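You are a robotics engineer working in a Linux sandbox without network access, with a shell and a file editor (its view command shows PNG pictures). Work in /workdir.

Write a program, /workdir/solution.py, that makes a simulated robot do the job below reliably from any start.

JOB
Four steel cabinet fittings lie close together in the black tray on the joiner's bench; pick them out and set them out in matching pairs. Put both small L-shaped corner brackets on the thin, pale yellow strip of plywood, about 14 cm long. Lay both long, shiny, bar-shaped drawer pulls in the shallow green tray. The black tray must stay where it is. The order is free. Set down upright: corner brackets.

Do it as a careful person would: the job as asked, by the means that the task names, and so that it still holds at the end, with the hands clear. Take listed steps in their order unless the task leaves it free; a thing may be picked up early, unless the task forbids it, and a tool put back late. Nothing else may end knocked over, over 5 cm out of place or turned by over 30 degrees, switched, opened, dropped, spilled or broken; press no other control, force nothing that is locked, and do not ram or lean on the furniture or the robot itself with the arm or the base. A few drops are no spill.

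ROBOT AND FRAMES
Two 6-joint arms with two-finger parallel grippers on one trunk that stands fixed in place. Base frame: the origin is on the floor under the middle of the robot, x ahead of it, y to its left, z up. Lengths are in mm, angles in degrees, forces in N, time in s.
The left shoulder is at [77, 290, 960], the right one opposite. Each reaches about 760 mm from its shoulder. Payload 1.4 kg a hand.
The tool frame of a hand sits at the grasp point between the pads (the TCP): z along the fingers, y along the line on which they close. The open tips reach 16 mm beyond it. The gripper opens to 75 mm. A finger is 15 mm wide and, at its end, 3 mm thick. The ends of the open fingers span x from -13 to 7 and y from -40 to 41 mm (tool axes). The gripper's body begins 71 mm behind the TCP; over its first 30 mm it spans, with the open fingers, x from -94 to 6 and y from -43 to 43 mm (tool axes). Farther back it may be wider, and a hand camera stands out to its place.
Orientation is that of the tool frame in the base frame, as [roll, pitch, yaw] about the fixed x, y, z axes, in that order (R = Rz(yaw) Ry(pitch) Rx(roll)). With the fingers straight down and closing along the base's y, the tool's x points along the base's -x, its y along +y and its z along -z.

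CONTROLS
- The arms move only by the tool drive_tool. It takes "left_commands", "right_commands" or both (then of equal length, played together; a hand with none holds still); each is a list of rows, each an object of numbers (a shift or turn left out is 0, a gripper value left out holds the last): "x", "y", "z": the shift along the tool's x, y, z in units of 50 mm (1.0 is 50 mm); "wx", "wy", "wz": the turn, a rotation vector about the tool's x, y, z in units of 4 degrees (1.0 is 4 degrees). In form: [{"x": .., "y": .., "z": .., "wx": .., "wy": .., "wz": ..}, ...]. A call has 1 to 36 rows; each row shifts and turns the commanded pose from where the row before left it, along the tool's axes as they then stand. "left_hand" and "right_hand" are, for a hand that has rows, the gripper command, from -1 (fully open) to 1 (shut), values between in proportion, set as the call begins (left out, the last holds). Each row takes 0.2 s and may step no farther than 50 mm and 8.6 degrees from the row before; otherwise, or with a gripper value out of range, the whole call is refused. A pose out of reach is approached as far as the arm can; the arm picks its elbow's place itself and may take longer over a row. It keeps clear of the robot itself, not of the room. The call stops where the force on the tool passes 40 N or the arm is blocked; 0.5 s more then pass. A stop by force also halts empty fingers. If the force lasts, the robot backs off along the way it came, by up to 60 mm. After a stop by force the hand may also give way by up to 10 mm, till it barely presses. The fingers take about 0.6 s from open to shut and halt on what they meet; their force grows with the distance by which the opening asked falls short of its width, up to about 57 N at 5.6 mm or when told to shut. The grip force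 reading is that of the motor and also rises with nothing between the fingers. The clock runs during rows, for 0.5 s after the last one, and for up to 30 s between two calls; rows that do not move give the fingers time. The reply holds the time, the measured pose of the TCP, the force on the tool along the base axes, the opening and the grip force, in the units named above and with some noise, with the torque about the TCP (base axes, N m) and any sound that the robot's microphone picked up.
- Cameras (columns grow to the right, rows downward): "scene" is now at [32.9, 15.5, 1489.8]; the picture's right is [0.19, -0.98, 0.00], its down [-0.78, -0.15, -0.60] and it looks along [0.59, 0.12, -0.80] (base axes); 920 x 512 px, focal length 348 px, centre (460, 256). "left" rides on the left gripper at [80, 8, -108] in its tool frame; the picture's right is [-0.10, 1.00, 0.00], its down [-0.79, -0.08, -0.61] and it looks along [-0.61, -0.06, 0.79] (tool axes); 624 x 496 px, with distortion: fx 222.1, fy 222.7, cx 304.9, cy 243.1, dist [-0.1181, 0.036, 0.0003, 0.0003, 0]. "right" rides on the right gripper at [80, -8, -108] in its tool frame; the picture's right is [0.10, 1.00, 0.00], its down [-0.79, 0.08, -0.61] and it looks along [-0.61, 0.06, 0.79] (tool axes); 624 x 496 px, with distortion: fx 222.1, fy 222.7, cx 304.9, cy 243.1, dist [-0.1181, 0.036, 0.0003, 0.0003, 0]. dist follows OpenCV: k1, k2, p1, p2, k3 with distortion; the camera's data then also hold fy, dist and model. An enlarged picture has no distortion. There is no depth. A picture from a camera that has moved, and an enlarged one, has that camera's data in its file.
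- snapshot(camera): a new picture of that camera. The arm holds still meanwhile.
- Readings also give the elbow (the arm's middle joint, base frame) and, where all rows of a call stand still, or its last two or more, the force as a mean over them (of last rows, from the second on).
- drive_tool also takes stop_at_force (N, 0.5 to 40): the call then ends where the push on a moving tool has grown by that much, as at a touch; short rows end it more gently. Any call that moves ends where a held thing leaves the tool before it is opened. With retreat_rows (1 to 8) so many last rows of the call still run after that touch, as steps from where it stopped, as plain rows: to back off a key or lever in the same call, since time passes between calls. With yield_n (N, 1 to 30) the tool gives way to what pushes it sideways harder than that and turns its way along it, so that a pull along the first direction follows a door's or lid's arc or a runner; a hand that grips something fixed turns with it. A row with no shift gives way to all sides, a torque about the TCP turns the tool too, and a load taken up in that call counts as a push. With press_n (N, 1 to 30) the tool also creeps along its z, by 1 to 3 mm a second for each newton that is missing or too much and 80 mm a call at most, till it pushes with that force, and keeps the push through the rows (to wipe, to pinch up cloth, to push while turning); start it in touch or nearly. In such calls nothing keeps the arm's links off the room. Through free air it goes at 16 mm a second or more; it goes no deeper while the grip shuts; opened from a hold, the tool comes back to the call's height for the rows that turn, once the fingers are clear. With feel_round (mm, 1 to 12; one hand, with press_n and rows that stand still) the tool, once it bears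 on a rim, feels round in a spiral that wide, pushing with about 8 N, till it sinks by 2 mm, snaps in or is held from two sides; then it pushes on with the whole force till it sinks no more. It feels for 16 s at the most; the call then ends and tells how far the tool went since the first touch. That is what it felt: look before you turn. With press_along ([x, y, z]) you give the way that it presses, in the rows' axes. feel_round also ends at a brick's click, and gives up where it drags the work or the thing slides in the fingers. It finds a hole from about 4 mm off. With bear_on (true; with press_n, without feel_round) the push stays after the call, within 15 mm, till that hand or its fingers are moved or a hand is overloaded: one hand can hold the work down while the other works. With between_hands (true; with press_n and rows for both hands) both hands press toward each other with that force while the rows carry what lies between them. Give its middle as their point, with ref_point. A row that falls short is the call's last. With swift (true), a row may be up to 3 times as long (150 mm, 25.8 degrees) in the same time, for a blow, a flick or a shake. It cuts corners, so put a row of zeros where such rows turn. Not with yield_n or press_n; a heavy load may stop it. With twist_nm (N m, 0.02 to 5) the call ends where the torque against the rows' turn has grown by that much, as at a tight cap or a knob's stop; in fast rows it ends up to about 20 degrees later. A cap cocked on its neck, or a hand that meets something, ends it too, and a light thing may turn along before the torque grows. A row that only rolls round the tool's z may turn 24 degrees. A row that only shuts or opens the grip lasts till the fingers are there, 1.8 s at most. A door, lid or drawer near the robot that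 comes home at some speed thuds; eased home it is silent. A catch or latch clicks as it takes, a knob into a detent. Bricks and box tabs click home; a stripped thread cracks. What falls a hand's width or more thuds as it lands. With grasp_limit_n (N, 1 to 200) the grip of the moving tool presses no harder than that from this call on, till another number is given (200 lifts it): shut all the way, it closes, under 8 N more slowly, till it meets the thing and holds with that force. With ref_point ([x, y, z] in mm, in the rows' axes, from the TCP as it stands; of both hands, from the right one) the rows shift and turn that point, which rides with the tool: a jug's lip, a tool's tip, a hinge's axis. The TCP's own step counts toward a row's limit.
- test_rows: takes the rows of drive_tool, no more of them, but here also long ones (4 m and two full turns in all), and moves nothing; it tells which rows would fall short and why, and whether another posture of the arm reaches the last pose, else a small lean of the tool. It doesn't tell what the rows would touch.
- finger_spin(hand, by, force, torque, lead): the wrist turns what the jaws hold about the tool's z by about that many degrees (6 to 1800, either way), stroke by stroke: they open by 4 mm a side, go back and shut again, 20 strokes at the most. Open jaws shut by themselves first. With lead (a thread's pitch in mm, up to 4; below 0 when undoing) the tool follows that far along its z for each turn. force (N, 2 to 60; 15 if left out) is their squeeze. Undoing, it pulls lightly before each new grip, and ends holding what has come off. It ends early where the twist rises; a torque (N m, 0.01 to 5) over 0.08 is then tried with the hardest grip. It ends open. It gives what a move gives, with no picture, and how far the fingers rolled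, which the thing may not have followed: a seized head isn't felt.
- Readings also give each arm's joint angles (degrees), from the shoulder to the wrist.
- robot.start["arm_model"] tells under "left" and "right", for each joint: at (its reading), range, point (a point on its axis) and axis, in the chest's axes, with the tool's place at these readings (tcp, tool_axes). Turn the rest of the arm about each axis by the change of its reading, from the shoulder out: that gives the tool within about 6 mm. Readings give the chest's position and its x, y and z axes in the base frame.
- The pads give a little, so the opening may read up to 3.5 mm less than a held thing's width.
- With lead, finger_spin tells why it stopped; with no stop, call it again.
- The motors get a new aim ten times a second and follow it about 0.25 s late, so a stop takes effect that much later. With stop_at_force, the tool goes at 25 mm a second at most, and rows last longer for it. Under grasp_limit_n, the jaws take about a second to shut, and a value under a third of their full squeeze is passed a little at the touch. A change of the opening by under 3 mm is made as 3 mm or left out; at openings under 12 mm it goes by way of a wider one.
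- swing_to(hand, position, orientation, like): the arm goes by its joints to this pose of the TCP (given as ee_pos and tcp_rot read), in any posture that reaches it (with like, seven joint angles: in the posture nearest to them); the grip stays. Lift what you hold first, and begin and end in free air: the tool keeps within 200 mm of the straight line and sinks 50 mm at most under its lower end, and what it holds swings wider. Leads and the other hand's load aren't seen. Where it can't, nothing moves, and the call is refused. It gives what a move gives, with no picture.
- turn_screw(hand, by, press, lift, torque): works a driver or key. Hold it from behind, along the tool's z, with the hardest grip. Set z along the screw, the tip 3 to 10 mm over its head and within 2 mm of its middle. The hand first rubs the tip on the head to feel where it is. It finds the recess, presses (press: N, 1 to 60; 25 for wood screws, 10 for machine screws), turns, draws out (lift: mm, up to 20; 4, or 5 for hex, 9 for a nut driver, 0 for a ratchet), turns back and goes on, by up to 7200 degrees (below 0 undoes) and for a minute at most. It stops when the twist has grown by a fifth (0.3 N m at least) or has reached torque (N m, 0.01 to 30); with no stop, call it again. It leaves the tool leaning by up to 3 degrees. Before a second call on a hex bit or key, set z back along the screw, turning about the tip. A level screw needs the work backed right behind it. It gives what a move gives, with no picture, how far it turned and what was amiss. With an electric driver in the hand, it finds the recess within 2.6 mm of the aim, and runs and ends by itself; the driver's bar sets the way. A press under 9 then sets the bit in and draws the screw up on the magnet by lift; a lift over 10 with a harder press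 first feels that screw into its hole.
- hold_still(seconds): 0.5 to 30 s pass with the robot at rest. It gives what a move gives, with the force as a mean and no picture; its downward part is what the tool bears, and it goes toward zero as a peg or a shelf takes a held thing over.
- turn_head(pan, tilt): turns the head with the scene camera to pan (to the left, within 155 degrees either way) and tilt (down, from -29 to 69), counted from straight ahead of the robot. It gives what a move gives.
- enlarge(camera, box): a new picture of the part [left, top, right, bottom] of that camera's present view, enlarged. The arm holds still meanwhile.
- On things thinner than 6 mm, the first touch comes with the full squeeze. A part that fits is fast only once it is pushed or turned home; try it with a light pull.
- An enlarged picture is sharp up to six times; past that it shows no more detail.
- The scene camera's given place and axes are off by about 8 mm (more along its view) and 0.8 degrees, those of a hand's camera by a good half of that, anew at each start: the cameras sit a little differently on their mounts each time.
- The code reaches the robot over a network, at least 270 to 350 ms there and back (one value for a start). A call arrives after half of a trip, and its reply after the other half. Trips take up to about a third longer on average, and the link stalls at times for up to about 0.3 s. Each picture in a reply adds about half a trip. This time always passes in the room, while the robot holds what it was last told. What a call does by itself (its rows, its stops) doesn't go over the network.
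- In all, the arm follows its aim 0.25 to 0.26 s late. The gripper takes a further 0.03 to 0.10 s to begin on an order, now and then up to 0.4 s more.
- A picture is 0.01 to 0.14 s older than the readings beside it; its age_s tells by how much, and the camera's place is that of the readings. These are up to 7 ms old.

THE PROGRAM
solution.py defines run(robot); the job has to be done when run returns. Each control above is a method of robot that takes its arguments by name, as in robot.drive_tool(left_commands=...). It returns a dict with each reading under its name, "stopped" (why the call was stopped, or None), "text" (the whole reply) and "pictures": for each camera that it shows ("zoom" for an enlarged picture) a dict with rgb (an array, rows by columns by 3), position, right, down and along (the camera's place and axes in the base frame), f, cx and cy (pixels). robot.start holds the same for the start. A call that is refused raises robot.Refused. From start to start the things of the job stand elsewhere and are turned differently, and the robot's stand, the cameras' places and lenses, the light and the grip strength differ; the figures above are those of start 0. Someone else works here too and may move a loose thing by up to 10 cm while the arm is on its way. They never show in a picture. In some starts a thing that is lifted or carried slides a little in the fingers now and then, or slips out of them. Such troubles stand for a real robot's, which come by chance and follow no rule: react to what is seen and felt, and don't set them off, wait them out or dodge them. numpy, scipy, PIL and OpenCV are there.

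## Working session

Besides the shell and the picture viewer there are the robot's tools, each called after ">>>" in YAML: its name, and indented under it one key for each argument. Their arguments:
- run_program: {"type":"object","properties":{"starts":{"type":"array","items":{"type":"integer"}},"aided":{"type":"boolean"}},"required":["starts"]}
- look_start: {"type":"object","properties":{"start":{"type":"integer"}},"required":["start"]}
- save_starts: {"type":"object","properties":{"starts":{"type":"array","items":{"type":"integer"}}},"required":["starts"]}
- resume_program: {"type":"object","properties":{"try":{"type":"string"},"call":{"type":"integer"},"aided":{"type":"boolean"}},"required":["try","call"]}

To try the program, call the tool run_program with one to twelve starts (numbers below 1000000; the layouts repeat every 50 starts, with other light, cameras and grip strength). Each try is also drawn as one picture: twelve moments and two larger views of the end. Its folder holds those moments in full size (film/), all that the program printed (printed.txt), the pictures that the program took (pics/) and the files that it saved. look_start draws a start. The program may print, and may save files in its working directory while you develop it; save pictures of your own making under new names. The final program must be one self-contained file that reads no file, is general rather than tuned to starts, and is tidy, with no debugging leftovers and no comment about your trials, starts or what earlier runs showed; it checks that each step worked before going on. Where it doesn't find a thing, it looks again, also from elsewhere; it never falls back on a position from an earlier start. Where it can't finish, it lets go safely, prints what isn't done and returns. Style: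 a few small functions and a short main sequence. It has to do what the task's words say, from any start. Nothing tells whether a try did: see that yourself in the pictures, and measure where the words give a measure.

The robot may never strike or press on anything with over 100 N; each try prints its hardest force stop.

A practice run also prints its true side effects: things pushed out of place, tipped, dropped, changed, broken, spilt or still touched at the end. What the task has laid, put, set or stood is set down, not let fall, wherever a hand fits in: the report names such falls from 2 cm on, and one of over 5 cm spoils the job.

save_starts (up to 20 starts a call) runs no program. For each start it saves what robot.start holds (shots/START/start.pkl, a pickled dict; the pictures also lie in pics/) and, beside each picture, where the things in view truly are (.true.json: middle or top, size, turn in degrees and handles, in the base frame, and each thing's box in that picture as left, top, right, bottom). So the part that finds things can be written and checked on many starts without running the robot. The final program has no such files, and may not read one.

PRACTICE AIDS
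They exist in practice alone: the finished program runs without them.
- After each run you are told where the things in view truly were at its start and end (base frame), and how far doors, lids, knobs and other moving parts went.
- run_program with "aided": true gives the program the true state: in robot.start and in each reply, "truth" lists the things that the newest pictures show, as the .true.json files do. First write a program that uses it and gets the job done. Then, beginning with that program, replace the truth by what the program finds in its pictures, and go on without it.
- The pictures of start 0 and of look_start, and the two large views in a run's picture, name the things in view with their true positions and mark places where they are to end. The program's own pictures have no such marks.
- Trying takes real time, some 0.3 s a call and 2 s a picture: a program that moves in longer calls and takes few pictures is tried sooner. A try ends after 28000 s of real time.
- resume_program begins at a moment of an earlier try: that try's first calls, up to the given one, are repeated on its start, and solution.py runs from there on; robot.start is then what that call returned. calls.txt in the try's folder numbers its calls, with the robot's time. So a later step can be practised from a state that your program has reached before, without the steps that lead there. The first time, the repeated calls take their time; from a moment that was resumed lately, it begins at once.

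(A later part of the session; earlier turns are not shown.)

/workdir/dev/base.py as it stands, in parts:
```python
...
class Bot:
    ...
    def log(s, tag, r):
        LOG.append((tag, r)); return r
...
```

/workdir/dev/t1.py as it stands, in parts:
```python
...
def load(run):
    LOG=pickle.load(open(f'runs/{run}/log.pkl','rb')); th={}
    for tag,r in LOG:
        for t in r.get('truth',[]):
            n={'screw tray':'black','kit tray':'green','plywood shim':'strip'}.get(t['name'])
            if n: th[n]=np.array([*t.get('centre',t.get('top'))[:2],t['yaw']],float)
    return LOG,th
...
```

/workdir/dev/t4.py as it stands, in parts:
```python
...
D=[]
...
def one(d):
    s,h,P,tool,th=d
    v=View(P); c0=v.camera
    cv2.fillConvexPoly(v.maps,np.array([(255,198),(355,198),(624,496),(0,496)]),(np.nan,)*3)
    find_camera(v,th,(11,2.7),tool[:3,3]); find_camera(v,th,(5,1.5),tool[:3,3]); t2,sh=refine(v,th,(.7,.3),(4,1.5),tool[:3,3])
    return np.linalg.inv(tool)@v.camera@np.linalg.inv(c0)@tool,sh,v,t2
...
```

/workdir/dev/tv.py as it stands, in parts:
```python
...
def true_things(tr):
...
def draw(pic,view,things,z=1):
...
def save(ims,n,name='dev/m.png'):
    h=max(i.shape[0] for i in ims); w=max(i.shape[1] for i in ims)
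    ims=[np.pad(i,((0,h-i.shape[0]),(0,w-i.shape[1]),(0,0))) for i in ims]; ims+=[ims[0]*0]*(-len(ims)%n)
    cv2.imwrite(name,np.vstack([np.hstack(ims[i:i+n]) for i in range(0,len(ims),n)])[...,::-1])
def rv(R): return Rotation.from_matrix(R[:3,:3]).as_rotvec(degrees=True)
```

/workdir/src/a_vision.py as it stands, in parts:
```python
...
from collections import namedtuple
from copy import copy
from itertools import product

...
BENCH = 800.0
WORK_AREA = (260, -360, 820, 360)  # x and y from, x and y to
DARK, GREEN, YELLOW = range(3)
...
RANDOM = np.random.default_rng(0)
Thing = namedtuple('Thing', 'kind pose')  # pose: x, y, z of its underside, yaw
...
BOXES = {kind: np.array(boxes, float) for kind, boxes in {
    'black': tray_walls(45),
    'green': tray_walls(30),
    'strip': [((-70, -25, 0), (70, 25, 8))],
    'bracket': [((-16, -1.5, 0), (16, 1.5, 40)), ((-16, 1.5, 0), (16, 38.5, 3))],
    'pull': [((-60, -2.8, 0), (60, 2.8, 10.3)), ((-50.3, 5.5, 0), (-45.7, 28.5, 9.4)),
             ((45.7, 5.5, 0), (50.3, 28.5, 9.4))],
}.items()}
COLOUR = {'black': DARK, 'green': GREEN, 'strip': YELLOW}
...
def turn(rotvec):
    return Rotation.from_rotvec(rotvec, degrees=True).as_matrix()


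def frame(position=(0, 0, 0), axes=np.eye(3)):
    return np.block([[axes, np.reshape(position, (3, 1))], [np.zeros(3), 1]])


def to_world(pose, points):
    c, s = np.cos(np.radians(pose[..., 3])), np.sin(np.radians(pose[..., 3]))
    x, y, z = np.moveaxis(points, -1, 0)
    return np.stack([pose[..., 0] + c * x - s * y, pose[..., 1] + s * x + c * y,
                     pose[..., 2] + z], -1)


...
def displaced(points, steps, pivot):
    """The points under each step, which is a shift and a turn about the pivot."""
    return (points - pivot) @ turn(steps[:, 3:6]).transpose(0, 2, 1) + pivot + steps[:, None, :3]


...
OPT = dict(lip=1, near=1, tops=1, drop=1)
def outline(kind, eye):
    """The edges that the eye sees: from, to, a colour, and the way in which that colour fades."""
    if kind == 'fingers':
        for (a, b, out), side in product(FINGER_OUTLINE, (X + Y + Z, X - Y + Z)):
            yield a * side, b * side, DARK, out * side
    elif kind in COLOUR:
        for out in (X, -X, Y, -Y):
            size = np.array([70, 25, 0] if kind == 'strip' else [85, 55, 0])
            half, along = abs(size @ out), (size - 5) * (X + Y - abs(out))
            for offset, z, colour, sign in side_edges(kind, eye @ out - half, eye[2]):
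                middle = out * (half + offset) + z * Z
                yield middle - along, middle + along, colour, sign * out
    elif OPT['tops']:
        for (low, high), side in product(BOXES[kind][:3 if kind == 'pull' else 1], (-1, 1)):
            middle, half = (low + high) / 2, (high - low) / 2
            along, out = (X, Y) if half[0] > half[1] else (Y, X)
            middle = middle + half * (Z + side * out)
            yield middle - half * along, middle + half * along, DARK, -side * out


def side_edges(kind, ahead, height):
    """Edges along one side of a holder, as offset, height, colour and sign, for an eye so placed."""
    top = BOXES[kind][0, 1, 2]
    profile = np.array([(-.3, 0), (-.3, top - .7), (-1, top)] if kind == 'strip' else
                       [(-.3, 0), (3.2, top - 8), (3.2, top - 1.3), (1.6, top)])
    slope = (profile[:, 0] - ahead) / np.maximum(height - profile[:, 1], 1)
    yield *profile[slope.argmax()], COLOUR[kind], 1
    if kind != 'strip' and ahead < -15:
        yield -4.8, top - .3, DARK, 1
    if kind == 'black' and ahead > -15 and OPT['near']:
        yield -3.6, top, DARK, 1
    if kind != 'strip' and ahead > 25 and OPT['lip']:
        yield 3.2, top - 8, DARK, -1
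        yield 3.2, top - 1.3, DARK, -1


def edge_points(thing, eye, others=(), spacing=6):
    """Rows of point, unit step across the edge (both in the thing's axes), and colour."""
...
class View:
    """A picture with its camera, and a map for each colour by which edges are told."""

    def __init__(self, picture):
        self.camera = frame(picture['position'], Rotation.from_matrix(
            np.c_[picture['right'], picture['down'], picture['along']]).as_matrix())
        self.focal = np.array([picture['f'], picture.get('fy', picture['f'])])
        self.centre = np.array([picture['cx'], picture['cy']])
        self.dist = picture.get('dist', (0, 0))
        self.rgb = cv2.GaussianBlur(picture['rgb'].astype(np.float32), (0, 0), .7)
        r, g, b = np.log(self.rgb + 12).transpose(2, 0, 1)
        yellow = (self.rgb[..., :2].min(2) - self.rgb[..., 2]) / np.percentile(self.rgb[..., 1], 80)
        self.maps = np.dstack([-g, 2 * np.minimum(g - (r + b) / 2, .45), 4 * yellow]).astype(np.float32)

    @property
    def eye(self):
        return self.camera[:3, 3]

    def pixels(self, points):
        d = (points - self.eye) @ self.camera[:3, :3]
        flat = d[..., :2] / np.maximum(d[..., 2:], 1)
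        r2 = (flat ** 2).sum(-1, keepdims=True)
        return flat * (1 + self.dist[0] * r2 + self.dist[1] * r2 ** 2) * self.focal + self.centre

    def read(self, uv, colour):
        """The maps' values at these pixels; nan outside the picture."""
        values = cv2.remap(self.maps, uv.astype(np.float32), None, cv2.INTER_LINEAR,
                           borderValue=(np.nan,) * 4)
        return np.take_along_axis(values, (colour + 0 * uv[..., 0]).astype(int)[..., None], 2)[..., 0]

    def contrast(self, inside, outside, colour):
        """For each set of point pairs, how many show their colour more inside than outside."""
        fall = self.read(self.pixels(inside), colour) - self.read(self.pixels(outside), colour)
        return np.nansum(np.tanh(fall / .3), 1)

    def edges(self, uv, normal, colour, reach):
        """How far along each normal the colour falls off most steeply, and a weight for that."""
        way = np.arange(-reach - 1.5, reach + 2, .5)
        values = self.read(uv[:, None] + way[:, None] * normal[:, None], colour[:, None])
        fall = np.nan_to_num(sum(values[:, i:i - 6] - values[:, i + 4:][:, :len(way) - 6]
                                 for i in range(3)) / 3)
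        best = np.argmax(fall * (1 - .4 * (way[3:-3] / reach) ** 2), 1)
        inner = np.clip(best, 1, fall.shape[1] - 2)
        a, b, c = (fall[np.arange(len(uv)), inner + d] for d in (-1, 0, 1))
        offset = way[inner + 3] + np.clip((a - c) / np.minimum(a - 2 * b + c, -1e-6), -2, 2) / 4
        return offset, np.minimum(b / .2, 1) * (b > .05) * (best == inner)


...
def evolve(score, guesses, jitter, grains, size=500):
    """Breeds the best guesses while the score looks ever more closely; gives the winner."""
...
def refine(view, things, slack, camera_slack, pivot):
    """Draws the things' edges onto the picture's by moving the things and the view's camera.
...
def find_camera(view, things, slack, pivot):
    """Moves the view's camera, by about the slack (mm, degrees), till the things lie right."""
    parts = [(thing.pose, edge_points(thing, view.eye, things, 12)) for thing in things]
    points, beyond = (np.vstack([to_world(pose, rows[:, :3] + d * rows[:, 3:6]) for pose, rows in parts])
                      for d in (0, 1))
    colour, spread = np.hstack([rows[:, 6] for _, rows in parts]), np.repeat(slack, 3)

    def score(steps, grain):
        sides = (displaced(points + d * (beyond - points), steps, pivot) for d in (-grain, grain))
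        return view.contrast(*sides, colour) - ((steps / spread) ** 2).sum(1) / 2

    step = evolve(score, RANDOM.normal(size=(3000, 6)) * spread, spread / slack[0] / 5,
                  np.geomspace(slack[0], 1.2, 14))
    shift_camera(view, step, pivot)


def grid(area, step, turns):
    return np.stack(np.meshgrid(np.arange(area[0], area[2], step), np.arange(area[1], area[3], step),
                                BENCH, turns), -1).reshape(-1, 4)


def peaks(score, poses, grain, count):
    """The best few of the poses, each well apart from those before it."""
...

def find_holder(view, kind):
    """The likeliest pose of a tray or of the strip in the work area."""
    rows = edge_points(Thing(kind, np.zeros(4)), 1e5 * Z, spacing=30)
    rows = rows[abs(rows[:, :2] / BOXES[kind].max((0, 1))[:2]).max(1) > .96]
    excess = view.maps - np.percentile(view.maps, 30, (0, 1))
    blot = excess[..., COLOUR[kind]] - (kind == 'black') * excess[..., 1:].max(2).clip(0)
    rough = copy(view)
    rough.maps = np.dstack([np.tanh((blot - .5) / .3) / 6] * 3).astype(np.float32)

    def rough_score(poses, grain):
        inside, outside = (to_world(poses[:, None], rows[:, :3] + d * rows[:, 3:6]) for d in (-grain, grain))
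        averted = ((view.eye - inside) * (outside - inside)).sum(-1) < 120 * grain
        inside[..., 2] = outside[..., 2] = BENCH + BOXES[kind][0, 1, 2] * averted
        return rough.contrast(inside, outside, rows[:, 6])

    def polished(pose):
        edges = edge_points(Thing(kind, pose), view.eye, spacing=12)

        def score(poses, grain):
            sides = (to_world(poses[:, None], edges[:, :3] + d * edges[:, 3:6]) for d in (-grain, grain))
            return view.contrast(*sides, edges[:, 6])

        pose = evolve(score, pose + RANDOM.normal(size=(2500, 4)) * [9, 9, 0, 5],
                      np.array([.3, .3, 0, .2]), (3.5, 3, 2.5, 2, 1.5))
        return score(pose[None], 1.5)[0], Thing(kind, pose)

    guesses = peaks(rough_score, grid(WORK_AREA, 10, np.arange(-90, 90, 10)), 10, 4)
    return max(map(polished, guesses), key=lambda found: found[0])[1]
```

View /workdir/dev/m.png

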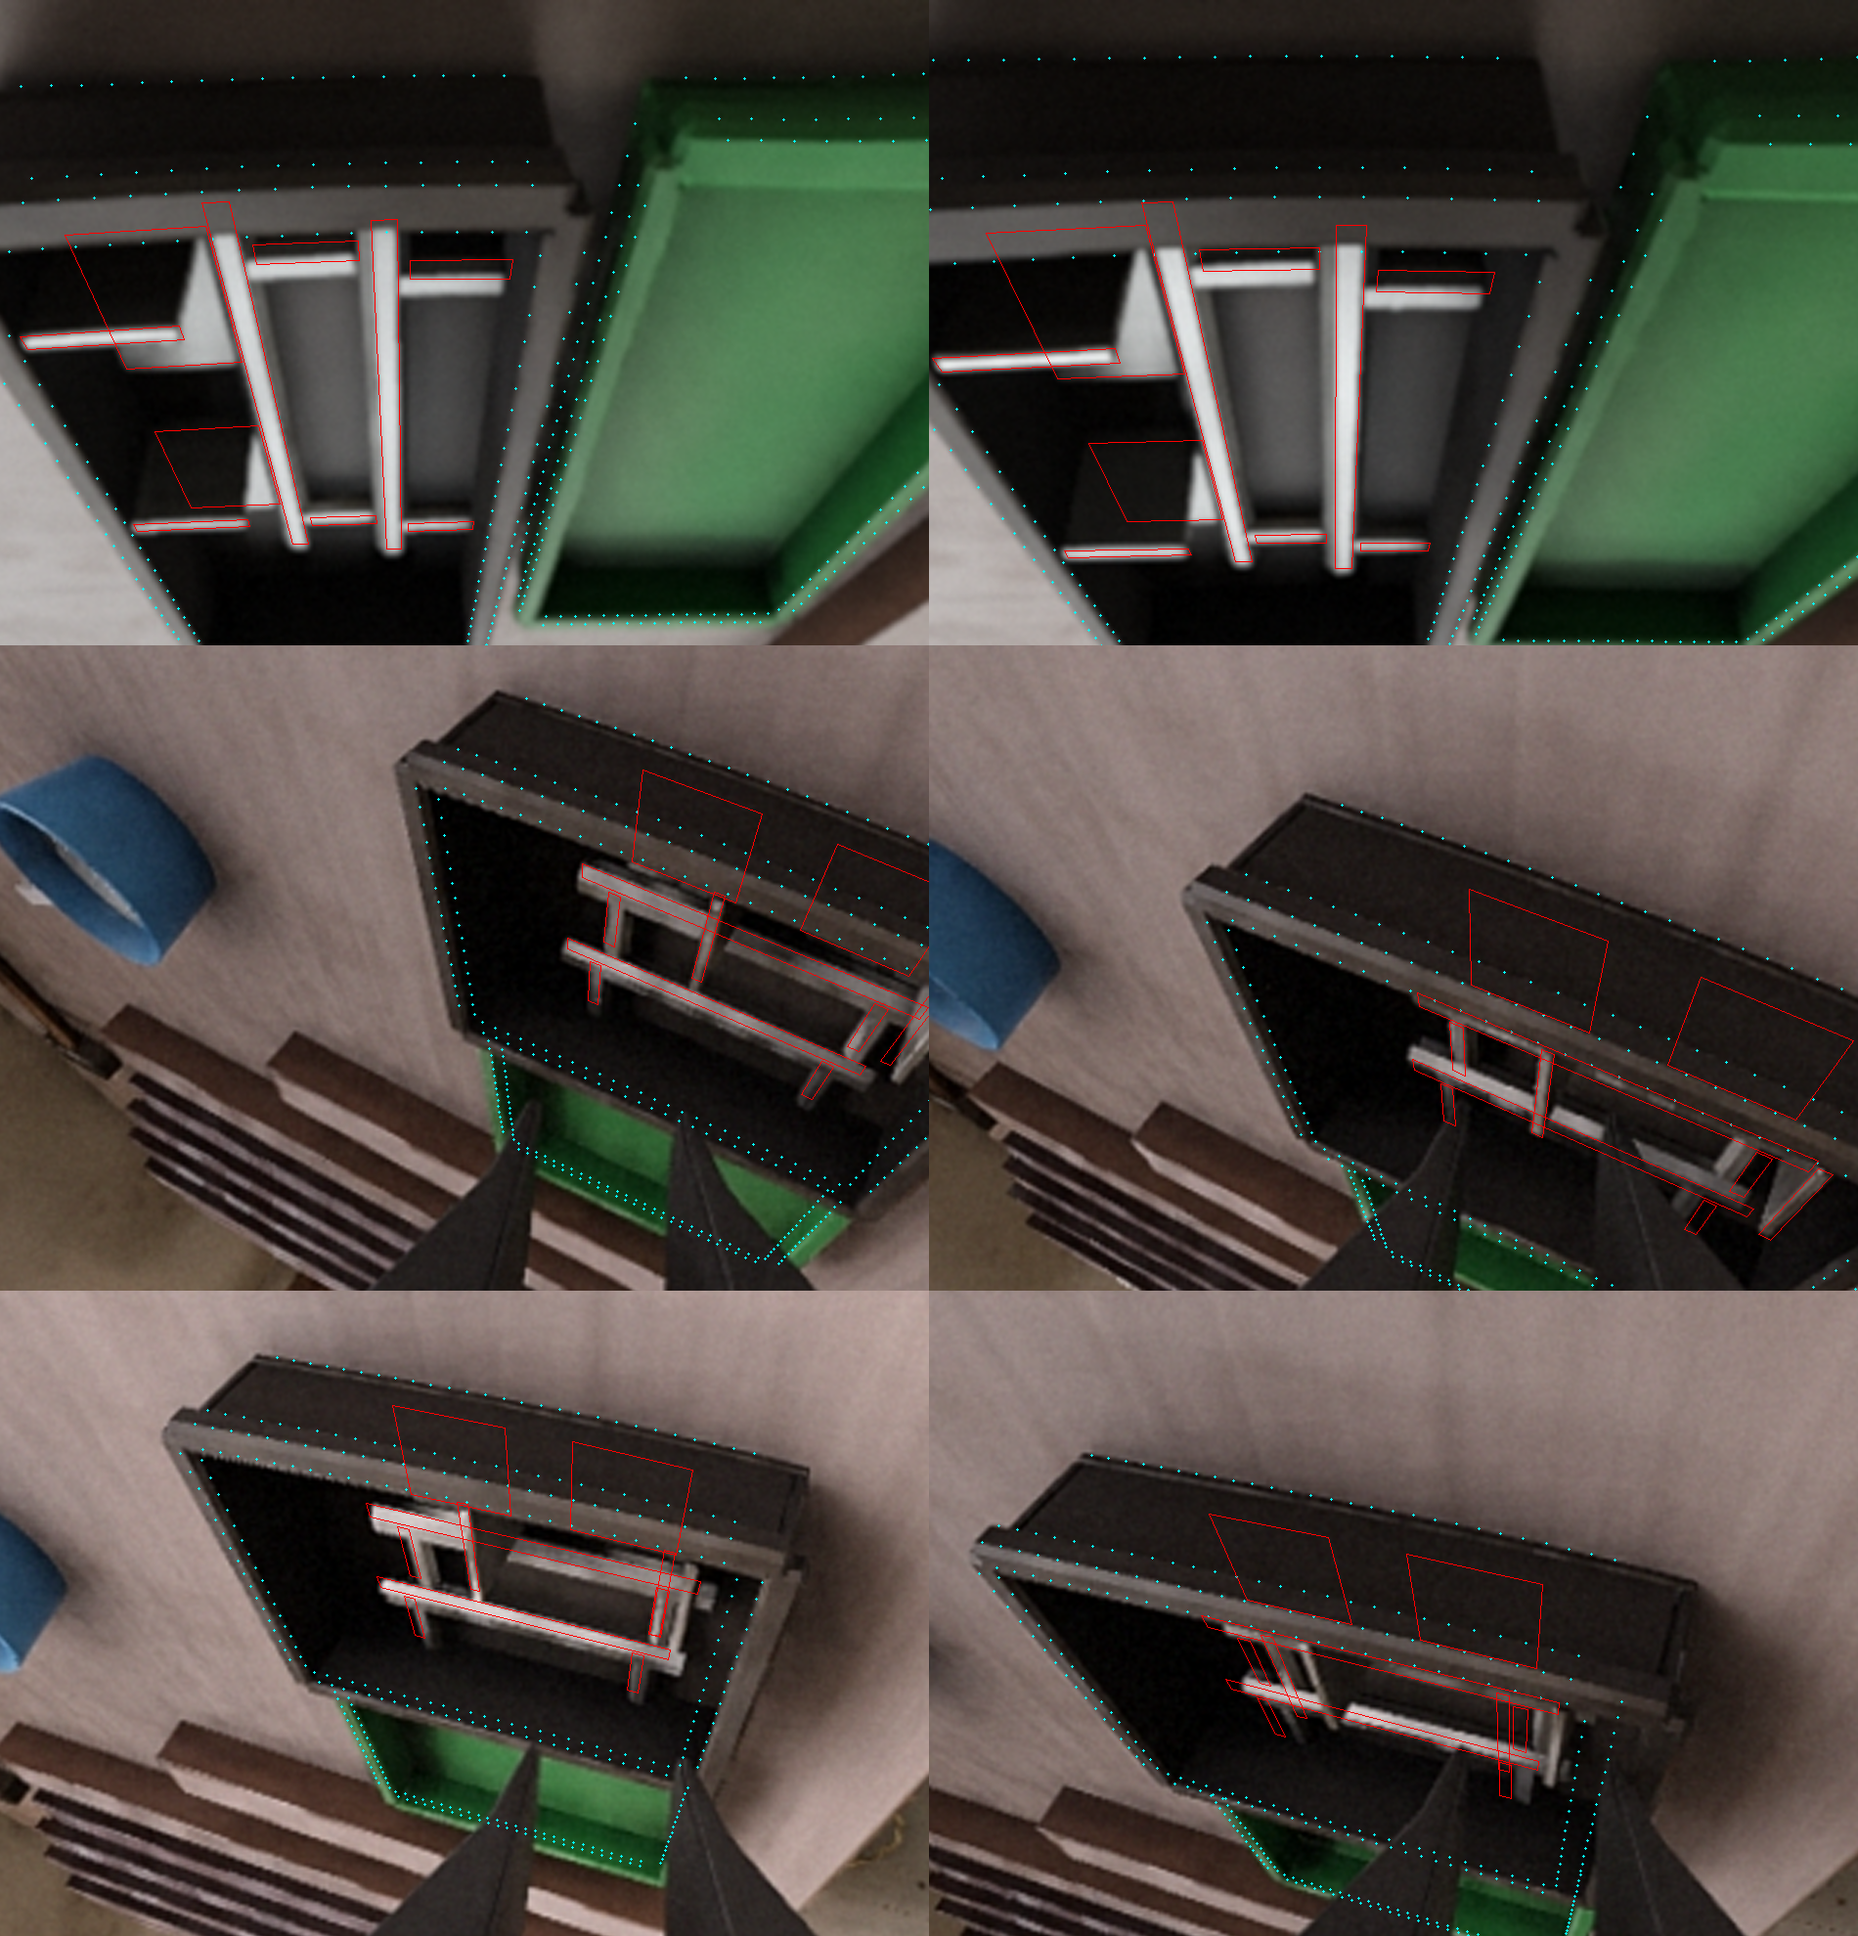

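```bash
cd /workdir && tail -5 runs/007_start1/printed.txt | cut -c1-220; cat > /tmp/a.py <<'E'
import sys; sys.path[:0]=['dev']
from t4 import *
for i in (9+6,9+7,9+8):
    s,h,P,tool,th=D[i]; print(P.get('age_s'),(np.linalg.inv(tool)@View(P).camera)[:3,3])
def sc(v,th,g):
    tot=[]
    for t in th:
        r=edge_points(t,v.eye,th,12)
        tot.append(v.contrast(*(to_world(t.pose,r[:,:3]+d*r[:,3:6])[None] for d in(-g,g)),r[:,6])[0] if len(r) else 0)
    return np.array(tot)
for i in (27,28,29,30,18,19,20,21):
    s,h,P,tool,th=D[i]; F,sh,v,t2=one(D[i]); print(s,'found',F[:3,3],rv(F),[round(sc(v,th,g).sum()) for g in (11,6,3,1.2)])
    best=None
    F0=one(D[i//9*9+4])[0]
    for k in range(25):
        v=View(P); c0=v.camera; cv2.fillConvexPoly(v.maps,np.array([(255,198),(355,198),(624,496),(0,496)]),(np.nan,)*3)
        v.camera=tool@F0@frame(RANDOM.normal(size=3)*4,turn(RANDOM.normal(size=3)*1))@np.linalg.inv(tool)@c0
        refine(v,th,(.3,.1),(6,2),tool[:3,3]);refine(v,th,(.3,.1),(6,2),tool[:3,3]); q=sc(v,th,1.2).sum()
        if best is None or q>best[0]: best=q,v
    v=best[1]; F=np.linalg.inv(tool)@v.camera@np.linalg.inv(c0)@tool; print('    icp',F[:3,3],rv(F),[round(sc(v,th,g).sum()) for g in (11,6,3,1.2)])
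E
python3 /tmp/a.py
```

```text
right [ 300. -380.  980.] err [ 1.6 -1.5 -1.1] [-0.8  0.  -0.2] F [2.4, -0.1, 0.9] [-15.5, 5.2, 0.0, 99.4, 75.1, 90.8, -15.3] 30.0 31.9 None []
left [535.  13. 950.] err [ -2.1   1.6 -13.4] [ 1.2  1.8 -0.3] F [4.1, -2.9, -0.6] [33.7, 64.1, 0.0, 17.1, 75.1, 105.9, 29.7] 75.0 35.4 None []
left [535.  13. 915.] err [ 3.7 -2.6  6.1] [-1.2 -1.4 -0. ] F [-2.7, 2.3, -1.1] [33.7, 53.5, 0.0, 42.4, 56.7, 105.9, 30.0] 26.8 37.0 None []
left [535.  13. 880.] err [ 0.2 -1.1  6.6] [-0.7 -0.6 -0.1] F [0.1, 0.3, 1.8] [33.7, 52.7, 0.0, 51.5, 49.3, 105.9, 30.1] 26.8 38.7 None []
left [540. 120. 885.] err [ 4.2  2.4 -4.7] [0.2 0.5 0.3] F [5.1, -1.5, 0.0] [22.0, 41.0, 0.0, 73.5, 37.9, 100.9, 19.6] 26.8 40.8 None []
0.024 [  83.7    9.6 -107.5]
0.04 [  80.2    7.8 -107.8]
0.051 [  80.2    7.9 -107.9]
17 found [  7.3   4.5 -14.4] [-2.1  1.   2.5] [63, 121, 124, 107]
    icp [ 6.1  2.7 -4.1] [-0.9  2.3  2.4] [59, 108, 101, 99]
17 found [ 7.8 15.6 -8.3] [0.4 1.8 3.2] [54, 81, 85, 82]
    icp [ 6.8  4.3 -1.2] [0.2 2.7 2.8] [49, 80, 75, 85]
17 found [  5.7   3.8 -12.2] [-1.7  0.4  2.4] [51, 104, 114, 95]
    icp [ 5.4  0.8 -4.1] [-2.6  0.9  2.2] [53, 118, 115, 92]
17 found [4.6 5.8 0.8] [-0.2  2.8  2.2] [34, 61, 60, 67]
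    icp [4.2 6.1 1. ] [-0.   3.   2.2] [34, 62, 60, 68]
4 found [ -2.3  14.9 -15. ] [ 0.2 -2.   2. ] [87, 136, 140, 113]
    icp [ -1.5  14.  -17.1] [-0.4 -2.1  2.1] [87, 142, 147, 120]
4 found [ -1.4  14.7 -12.4] [ 0.2 -2.   1.9] [91, 126, 135, 116]
    icp [ -1.1  14.  -12.6] [-0.1 -1.9  2. ] [89, 131, 138, 116]
4 found [ -5.4   9.4 -12.5] [-0.7 -1.8  2.1] [70, 140, 140, 112]
    icp [-5.6 10.6 -2.5] [ 0.4 -2.3  2.3] [66, 122, 137, 114]
4 found [-6.3 10.8 -4.3] [ 1.3 -1.   2. ] [59, 103, 122, 87]
    icp [ -2.7   9.9 -12.9] [-1.3 -2.5  1.7] [64, 106, 112, 96]
```

```bash
cd /workdir && cat > /tmp/a.py <<'E'
import sys; sys.path[:0]=['dev']
from t4 import *
ims=[]
for i,pts in ((27,None),(18,None)):
    s,h,P,tool,th=D[i]
    F0=one(D[i//9*9+4])[0]; best=None
    for k in range(60):
        v=View(P); c0=v.camera; cv2.fillConvexPoly(v.maps,np.array([(255,198),(355,198),(624,496),(0,496)]),(np.nan,)*3)
        v.camera=tool@F0@frame(RANDOM.normal(size=3)*4,turn(RANDOM.normal(size=3)*1))@np.linalg.inv(tool)@c0
        refine(v,th,(.3,.1),(6,2),tool[:3,3]);sh=refine(v,th,(.3,.1),(6,2),tool[:3,3])[1]; q=sh[0]*3+sh[1:].sum()
        if best is None or q>best[0]: best=q,v,sh
    v=best[1]; F=np.linalg.inv(tool)@v.camera@np.linalg.inv(c0)@tool; print(F[:3,3],rv(F),(best[2]*100).astype(int))
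    P=dict(P); P['rgb']=((P['rgb']/255.)**.6*255).astype('uint8')
    ims.append(draw(P,v,th[:3]+th[3:],5)[370:1250,(700 if i==27 else 300):][:,:1500])
save(ims,1)
E
python3 /tmp/a.py
```

```text
[ 5.4  3.6 -1. ] [-0.2  2.7  2.4] [66 82  0 51 41 58 39]
[-3.7 10.7 -4.2] [ 1.6 -1.   2.2] [63 78  0 23 42 34 25]
```

View /workdir/dev/m.png

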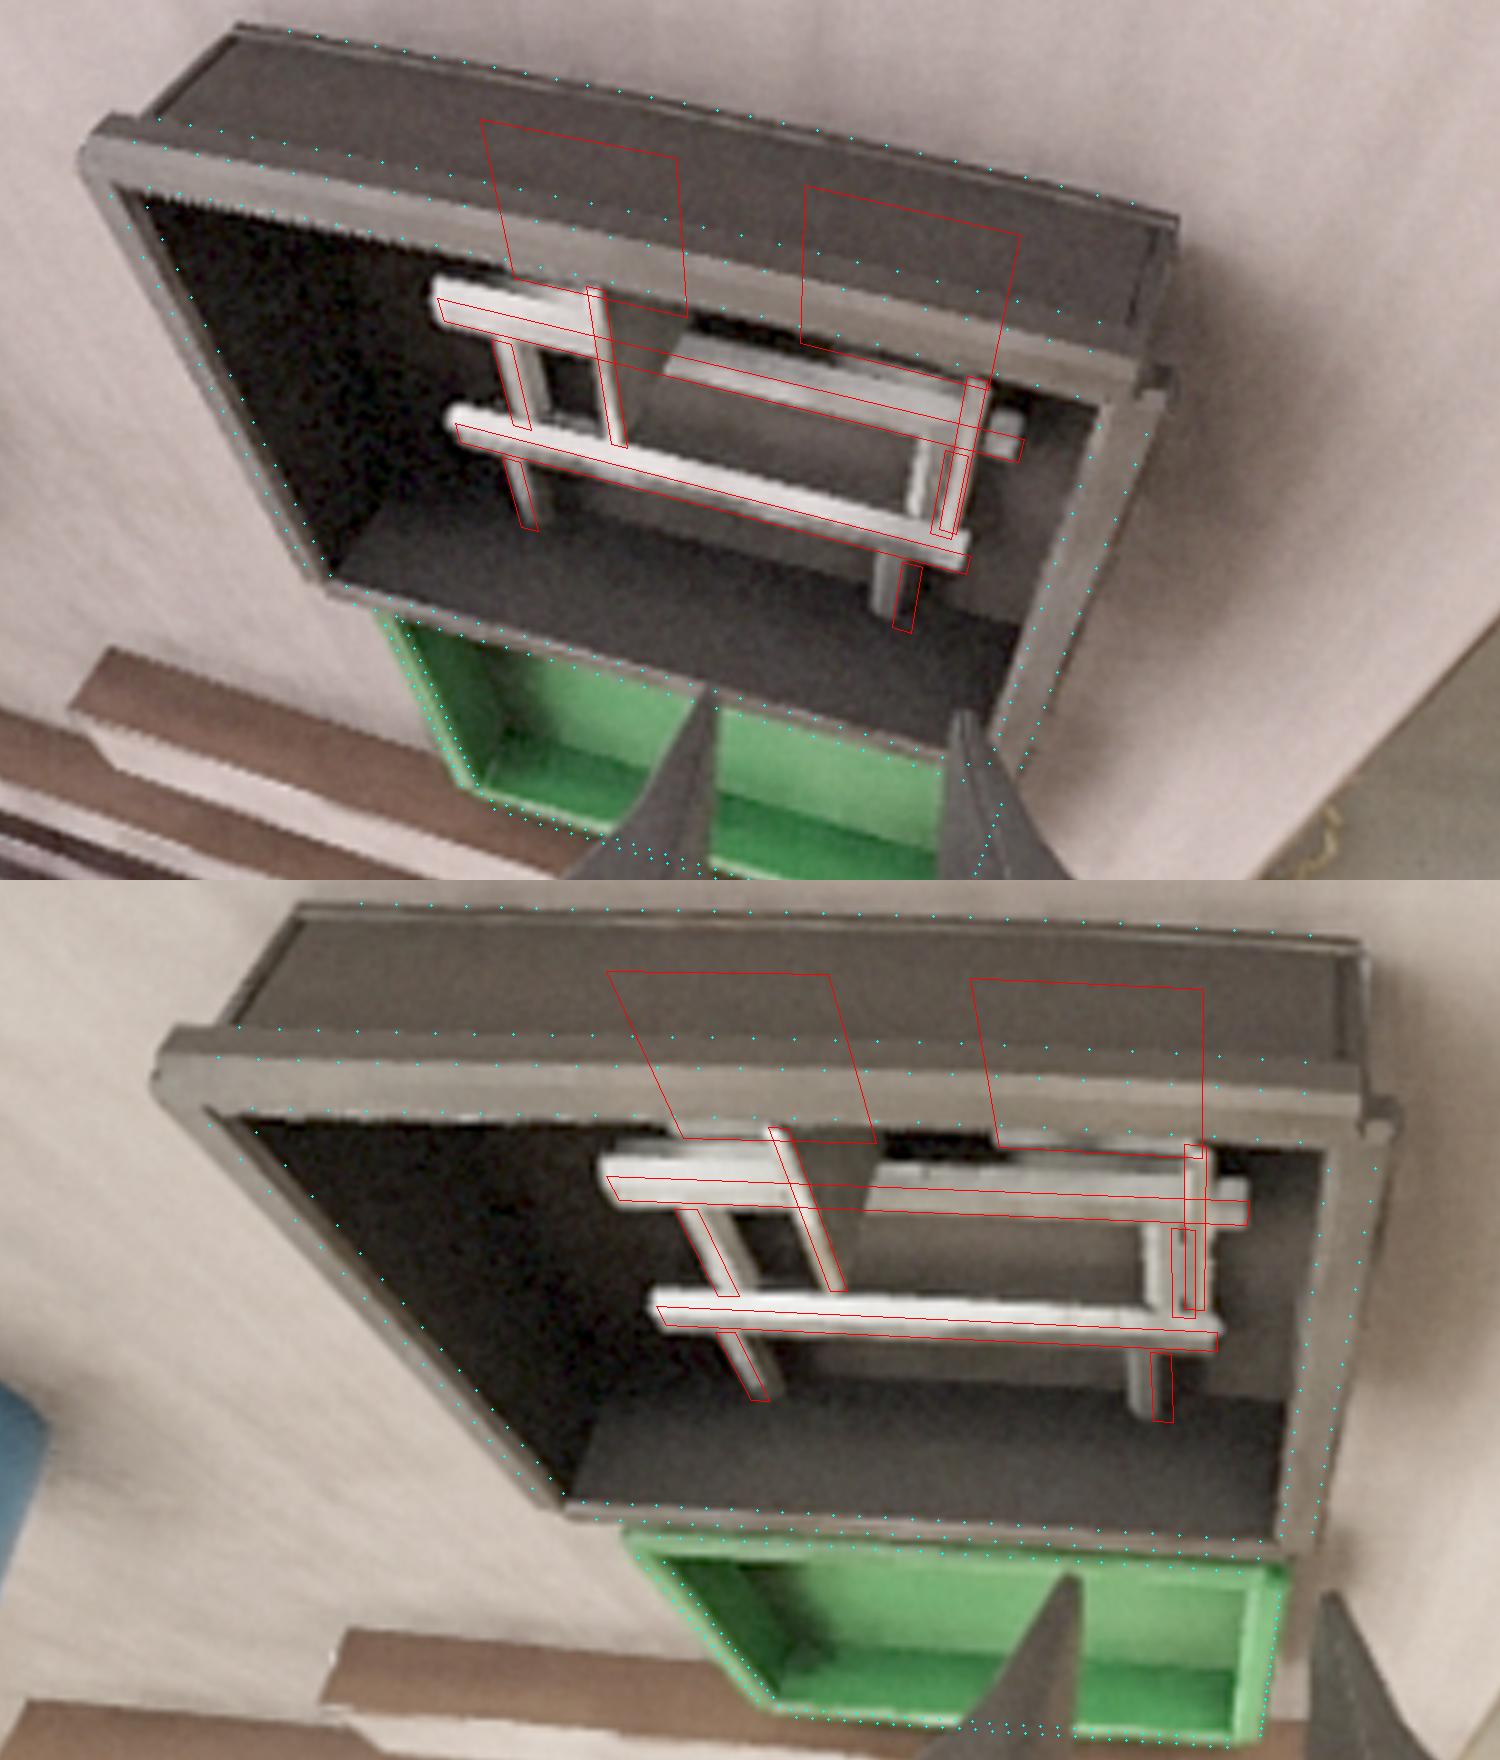

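```bash
cd /workdir && python3 - <<'E'
s=open('src/a_vision.py').read()
s=s.replace("((-50.3, 5.5, 0), (-45.7, 28.5, 9.4))","((-46.8, 5.5, 0), (-42.2, 28.5, 9.4))").replace("((45.7, 5.5, 0), (50.3, 28.5, 9.4))","((42.2, 5.5, 0), (46.8, 28.5, 9.4))")
s=s.replace('''                yield middle - along, middle + along, colour, sign * out
''','''                yield middle - along, middle + along, colour, sign * out
            for corner in (out * half + along * size / (size - 5), out * half - along * size / (size - 5)):
                side = np.sign(corner) - out
                if kind != 'strip' and (eye - corner) @ side > 20 and (eye - corner) @ out < 0:
                    yield corner + 2 * Z, corner + (BOXES[kind][0, 1, 2] - 12) * Z, COLOUR[kind], out
''')
s=s.replace("yield -4.8, top - .3, DARK, 1","yield -4.3, top - .5, DARK, 1")
a=s.index("        self.rgb = cv2.Gauss"); b=s.index("    @property")
s=s[:a]+'''        self.rgb = cv2.GaussianBlur(picture['rgb'].astype(np.float32), (0, 0), .8)
        r, g, b = np.log(self.rgb + 25).transpose(2, 0, 1)
        yellow = (self.rgb[..., :2].min(2) - self.rgb[..., 2]) / np.percentile(self.rgb[..., 1], 80)
        self.maps = np.dstack([-g, 1.5 * np.minimum(g - (r + b) / 2, .3), 2 * yellow]).astype(np.float32)
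        if blind is not None:
            cv2.fillConvexPoly(self.maps, blind, (np.nan,) * 3)

    @cached_property
    def distances(self):
        """For each colour and each of 16 directions of fading, the distance to the nearest such edge."""
        stack = []
        for values in self.maps.transpose(2, 0, 1):
            du, dv = (np.nan_to_num(cv2.Sobel(values, -1, *d)) * -125 for d in ((1, 0), (0, 1)))
            edge = cv2.Canny(du.astype(np.int16), dv.astype(np.int16), 25, 45, L2gradient=True) > 0
            way = np.arctan2(dv, du) * 8 / np.pi
            for k in range(16):
                free = ~(edge & (abs((way - k + 8) % 16 - 8) < 1))
                distance = cv2.distanceTransform(free.astype(np.uint8), cv2.DIST_L2, 5)
                stack.append(np.pad(np.minimum(distance * 4, 255).astype(np.uint8)[1:-1, 1:-1], 1,
                                    constant_values=255))
        return np.array(stack)

'''+s[b:]
s=s.replace("def __init__(self, picture):","def __init__(self, picture, blind=None):").replace("from copy import copy\n","from functools import cached_property\n")
a=s.index("    def contrast("); b=s.index("    def edges(")
s=s[:a]+'''    def agreement(self, points, beyond, colour, grain):
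        """For each set of edge points, how many lie within about grain (mm) of a like edge."""
        uv = self.pixels(points)
        du, dv = np.moveaxis(self.pixels(beyond) - uv, -1, 0)
        layer = colour.astype(int) * 16 + np.round(np.arctan2(dv, du) * 8 / np.pi).astype(int) % 16
        u, v = np.moveaxis(uv.round().clip(0, np.subtract(self.maps.shape[1::-1], 1)).astype(int), -1, 0)
        distance = self.distances[layer, v, u]
        return ((distance < 255) / (1 + (distance / 4 / grain) ** 2 / (du ** 2 + dv ** 2 + 1e-6))).sum(1)

'''+s[b:]
s=s.replace('''        sides = (displaced(points + d * (beyond - points), steps, pivot) for d in (-grain, grain))
        return view.contrast(*sides, colour) - ((steps / spread) ** 2).sum(1) / 2''','''        moved = (displaced(p, steps, pivot) for p in (points, beyond))
        return view.agreement(*moved, colour, grain) - ((steps / spread) ** 2).sum(1) / 2''')
s=s.replace("np.geomspace(slack[0], 1.2, 14))","np.geomspace(slack[0] / 2, 1, 16))")
s=s.replace("return offset, np.minimum(b / .2, 1) * (b > .05) * (best == inner)","return offset, np.minimum(b / .12, 1) * (b > .04) * (best == inner)")
s=s[:s.index('def find_holder')]+'''def find_holder(view, kind, known=()):
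    """The likeliest pose of a tray or of the strip in the work area, clear of the known ones."""
    rows = edge_points(Thing(kind, np.zeros(4)), 1e5 * Z, spacing=30)

    def rough(poses, grain):
        points, beyond = (to_world(poses[:, None], rows[:, :3] + d * rows[:, 3:6]) for d in (0, 1))
        outer = abs(rows[:, :2] / BOXES[kind].max((0, 1))[:2]).max(1) > .96
        facing = outer & (((view.eye - points) * (beyond - points)).sum(-1) > 60)
        points[facing, 2] = beyond[facing, 2] = BENCH
        return view.agreement(points, beyond, rows[:, 6], grain)

    def polished(pose):
        edges = edge_points(Thing(kind, pose), view.eye, known, 12)

        def score(poses, grain):
            sides = (to_world(poses[:, None], edges[:, :3] + d * edges[:, 3:6]) for d in (0, 1))
            return view.agreement(*sides, edges[:, 6], grain)

        pose = evolve(score, pose + RANDOM.normal(size=(1000, 4)) * [7, 7, 0, 5],
                      np.array([.3, .3, 0, .2]), (4, 3, 2.5, 2, 2))
        return score(pose[None], 2)[0], Thing(kind, pose)

    poses = grid(WORK_AREA, 12, np.arange(-90, 90, 10))
    for other in known:
        poses = poses[np.hypot(*(poses - other.pose)[:, :2].T) > 70]
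    return max(map(polished, peaks(rough, poses, 7, 4)), key=lambda found: found[0])[1]
'''
open('src/a_vision.py','w').write(s)
s=open('dev/t4.py').read()
s=s.replace("v=View(P); c0=v.camera\n    cv2.fillConvexPoly(v.maps,np.array([(255,198),(355,198),(624,496),(0,496)]),(np.nan,)*3)\n","v=View(P,BLIND); c0=v.camera\n").replace("D=[]\n","D=[];BLIND=np.array([(260,200),(350,200),(520,496),(90,496)])\n")
open('dev/t4.py','w').write(s)
E
(python3 dev/t4.py; python3 dev/t4.py lip) > /tmp/o1 2>&1 & (python3 dev/t4.py near; python3 dev/t4.py tops drop) > /tmp/o2 2>&1; wait; cat /tmp/o1 /tmp/o2
```

```text
/workdir/src/a_vision.py:177: RuntimeWarning: overflow encountered in multiply
  stack.append(np.pad(np.minimum(distance * 4, 255).astype(np.uint8)[1:-1, 1:-1], 1,
[] rep>2: [1 0 0 0 0 0 0 0 0]
 pair 0 median [1.3 0.7 0.3] max [2.  2.5 2.7]
 pair 2 median [0.7 0.3 0.5] max [2.5 1.3 2.4]
 pair 4 median [0.8 0.6 0.8] max [1.6 0.9 1.5]
 pair 6 median [0.3 0.3 0.5] max [12.9  5.4  6.3]
0 [ -5   4 -19] [ -4   5 -18] [ -7   4 -17] [ -7   3 -17] [ -1   0 -17] [ -2   0 -17] [9 1 2] [9 1 2] [10 -1  1]
1 [-5 -7  1] [-4 -7  3] [-8 -5  5] [-8 -4  5] [-4 -6  3] [-4 -7  3] [21  3 -2] [ 8 -2 -8] [ 9  0 -8]
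4 [-3  9 -5] [-4 11 -5] [-6 11 -3] [-5 12 -3] [ 1 11 -7] [ 0 10 -7] [-1 10  5] [-1 12  4] [0 9 6]
17 [ 7  2 -6] [ 9  5 -5] [2 5 1] [4 7 2] [ 5 -2  0] [ 4 -2  0] [ 9  8 -3] [ 9  8 -4] [10  7 -4]
26 [-4  0  2] [-4  0  2] [-7  2  6] [-7  2  6] [-6  1  4] [-4  0  5] [ 1  0 -6] [ 0  0 -6] [ 2  1 -5]
39 [  4  -7 -11] [  5  -7 -11] [  2  -5 -11] [  2  -5 -11] [  6  -7 -14] [  5  -6 -15] [-4 -1  2] [-4  0  2] [-5  1  2]
47 [-10   3   1] [-8  3  1] [-14   2   3] [-12   2   0] [-6  4 -7] [-7  3 -6] [7 5 6] [6 4 6] [9 0 6]
/workdir/src/a_vision.py:177: RuntimeWarning: overflow encountered in multiply
  stack.append(np.pad(np.minimum(distance * 4, 255).astype(np.uint8)[1:-1, 1:-1], 1,
['lip'] rep>2: [0 0 0 0 0 0 0 0 0]
 pair 0 median [0.2 0.6 0.7] max [0.5 2.4 1.5]
 pair 2 median [0.4 0.6 0.9] max [1.4 1.7 2.6]
 pair 4 median [0.6 0.4 0.9] max [1.4 1.1 1.5]
 pair 6 median [0.4 0.2 0.5] max [12.9  5.4  6.5]
/workdir/src/a_vision.py:177: RuntimeWarning: overflow encountered in multiply
  stack.append(np.pad(np.minimum(distance * 4, 255).astype(np.uint8)[1:-1, 1:-1], 1,
['near'] rep>2: [1 0 0 0 0 0 0 0 0]
 pair 0 median [1.2 0.6 0.3] max [2.3 2.6 3.1]
 pair 2 median [0.7 0.3 0.7] max [2.9 1.6 1.9]
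 pair 4 median [0.4 0.6 0.8] max [1.6 1.5 1.5]
 pair 6 median [0.3 0.3 0.4] max [12.9  5.4  6.3]
/workdir/src/a_vision.py:177: RuntimeWarning: overflow encountered in multiply
  stack.append(np.pad(np.minimum(distance * 4, 255).astype(np.uint8)[1:-1, 1:-1], 1,
['tops', 'drop'] rep>2: [0 0 0 0 0 0 0 0 0]
 pair 0 median [1.3 0.5 0.4] max [2.2 1.8 1.7]
 pair 2 median [0.8 1.5 0.7] max [3.3 4.6 1.5]
 pair 4 median [0.7 0.7 0.5] max [2.4 1.1 1.6]
 pair 6 median [0.4 0.4 0.6] max [12.9  5.5  6.3]
```

```bash
cd /workdir && sed -i 's/np.minimum(distance \* 4, 255).astype(np.uint8)/(np.minimum(distance, 63.75) * 4).astype(np.uint8)/' src/a_vision.py && cat > dev/t3.py <<'E'
from tv import *
import a_vision as A
A.OPT.update(lip=0,drop=0)
np.set_printoptions(precision=1)
O=pickle.load(open('dev/fing.pkl','rb'))
for s in [0,1,4,17,26,39,47]:
    L=pickle.load(open(f'runs/007_start{s}/log.pkl','rb'))
    T=true_things([x for t,r in L for x in r.get('truth',[])]); T={t.kind:t for t in T}
    near,wide=[r['pictures']['zoom'] for t,r in L if t=='zoom scene']
    v=View(wide); t0=time.time(); e0=v.eye.copy(); th=[]
    for k in ('green','black','strip'):
        th,sh=refine(v,th+[find_holder(v,k,th)],(30,5),(14,.8),v.eye)
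    print(s,(sh*100).astype(int),v.eye-e0,*[(t.pose-T[t.kind].pose)[[0,1,3]] for t in th],'%.1fs'%(time.time()-t0))
    for s2,h,P,c,C,d,q in O:
        if s2!=s: continue
        v=View(P); v.camera=frame(c,C); f=[Thing('fingers',np.zeros(4))]; t0=time.time()
        find_camera(v,f,(5,.4),v.eye); _,sh=refine(v,f,(0,0),(5,.4),v.eye)
        k=77.9/(q[1,1]-q[0,1]); c2=np.array([7.5,0,16])-(q.mean(0)-c)*k
        print('    ',h,v.eye-c,'tips say',c2-c,rv(v.camera[:3,:3]@C.T),sh,'%.1fs'%(time.time()-t0))
E
(python3 dev/t4.py lip near drop; python3 dev/t4.py lip drop) > /tmp/o1 2>&1 & python3 dev/t3.py > /tmp/o2 2>&1; wait; cat /tmp/o1 /tmp/o2
```

```text
['lip', 'near', 'drop'] rep>2: [0 0 1 0 0 0 0 0 0]
 pair 0 median [0.6 0.6 0.8] max [1.5 4.1 2.2]
 pair 2 median [0.4 0.9 1. ] max [6.3 1.6 2. ]
 pair 4 median [0.4 0.4 1.2] max [1.  2.  1.6]
 pair 6 median [0.2 0.3 0.4] max [12.7  5.3  6.5]
['lip', 'drop'] rep>2: [0 0 0 0 0 0 0 0 0]
 pair 0 median [0.2 0.4 0.5] max [0.6 2.2 1.2]
 pair 2 median [0.6 0.6 0.9] max [1.2 1.6 2.9]
 pair 4 median [0.6 0.5 0.8] max [1.4 1.1 1.3]
 pair 6 median [0.4 0.2 0.5] max [13.1  5.5  6.5]
0 [94 77 82] [-3.5  1.2  1.9] [10.7 -1.2  0.8] [12.   0.2  0.7] [  17.8   -1.5 -179.4] 2.0s
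     right [-1.3 -0.5 -4.4] tips say [-0.1 -0.8 -2.9] [0.1 0.7 0.2] [0.9] 0.5s
     left [ 5.6 -3.2 -3.8] tips say [ 6.5 -3.3 -2.3] [ 0.   0.5 -0.1] [0.9] 0.5s
1 [92 81 62] [  2.6   3.6 -17.1] [2.9 2.4 0.3] [3.7 3.8 0.1] [  6.2   5.3 180.5] 1.8s
     right [-6.7 -5.2  4.4] tips say [-4.8 -5.8  4.5] [0.4 0.6 0.3] [0.9] 0.5s
     left [ 5.4  2.3 -5.5] tips say [ 5.8  3.  -4.5] [-0.2  0.4 -0.3] [0.9] 0.5s
4 [80 81 86] [-0.8 -0.1 -2.9] [ 3.6 -2.9 -0. ] [ 3.8 -2.5  0.2] [   7.1   -3.2 -179.9] 1.9s
     right [-1.3  2.9 -0.2] tips say [-0.2  2.7  1.3] [-0.   0.6  0.4] [0.9] 0.5s
     left [-2.8  3.8 -0.7] tips say [-1.9  4.7  1.1] [-0.7  0.5  0.3] [0.9] 0.5s
17 [91 71 87] [-4.  -0.1 -2.8] [2.1 3.3 0.3] [2.1 3.2 0.4] [5.5 1.8 0.6] 1.9s
     right [-1.2  0.1 -0.8] tips say [-0.2 -0.3  1. ] [ 0.3  0.6 -0.1] [0.9] 0.5s
     left [ 5.2  3.6 -7.6] tips say [ 5.8  4.  -6.7] [-0.2  0.5 -0.1] [0.9] 0.5s
26 [91 82 88] [  5.5   1.  -21.4] [  12.    -5.  -180.4] [11.3 -4.  -0.2] [  10.1   -3.4 -179.9] 1.8s
     right [-8.1  0.3  4.8] tips say [-7.3 -0.7  6.3] [ 0.6  0.6 -0. ] [0.9] 0.5s
     left [-0.4  2.  -2.1] tips say [ 0.3  3.2 -0.5] [-0.6  0.5  0.1] [0.9] 0.5s
39 [88 79 64] [0.1 1.8 1.7] [-3.1  7.3 -0.1] [-4.8  7.5 -0.5] [-5.3  8.8 -0.1] 2.0s
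     right [  4.4  -5.6 -12.4] tips say [  5.5  -6.1 -11. ] [0.2 0.6 0. ] [0.9] 0.5s
     left [-4.9 -1.2  2. ] tips say [-4.4 -1.   3.3] [-0.2  0.4 -0. ] [1.] 0.5s
47 [91 78 60] [-0.1 -1.5 -5.8] [ -3.1   2.3 180.5] [-1.8  2.6  0.6] [ 3.3  1.6 -0.1] 2.0s
     right [-6.4  2.   3.8] tips say [-5.4  2.3  4.6] [-0.   0.7  0.2] [0.9] 0.5s
     left [ 1.8 -0.4  1.4] tips say [ 2.7 -0.2  2.8] [ 0.   0.5 -0.4] [0.9] 0.5s
```

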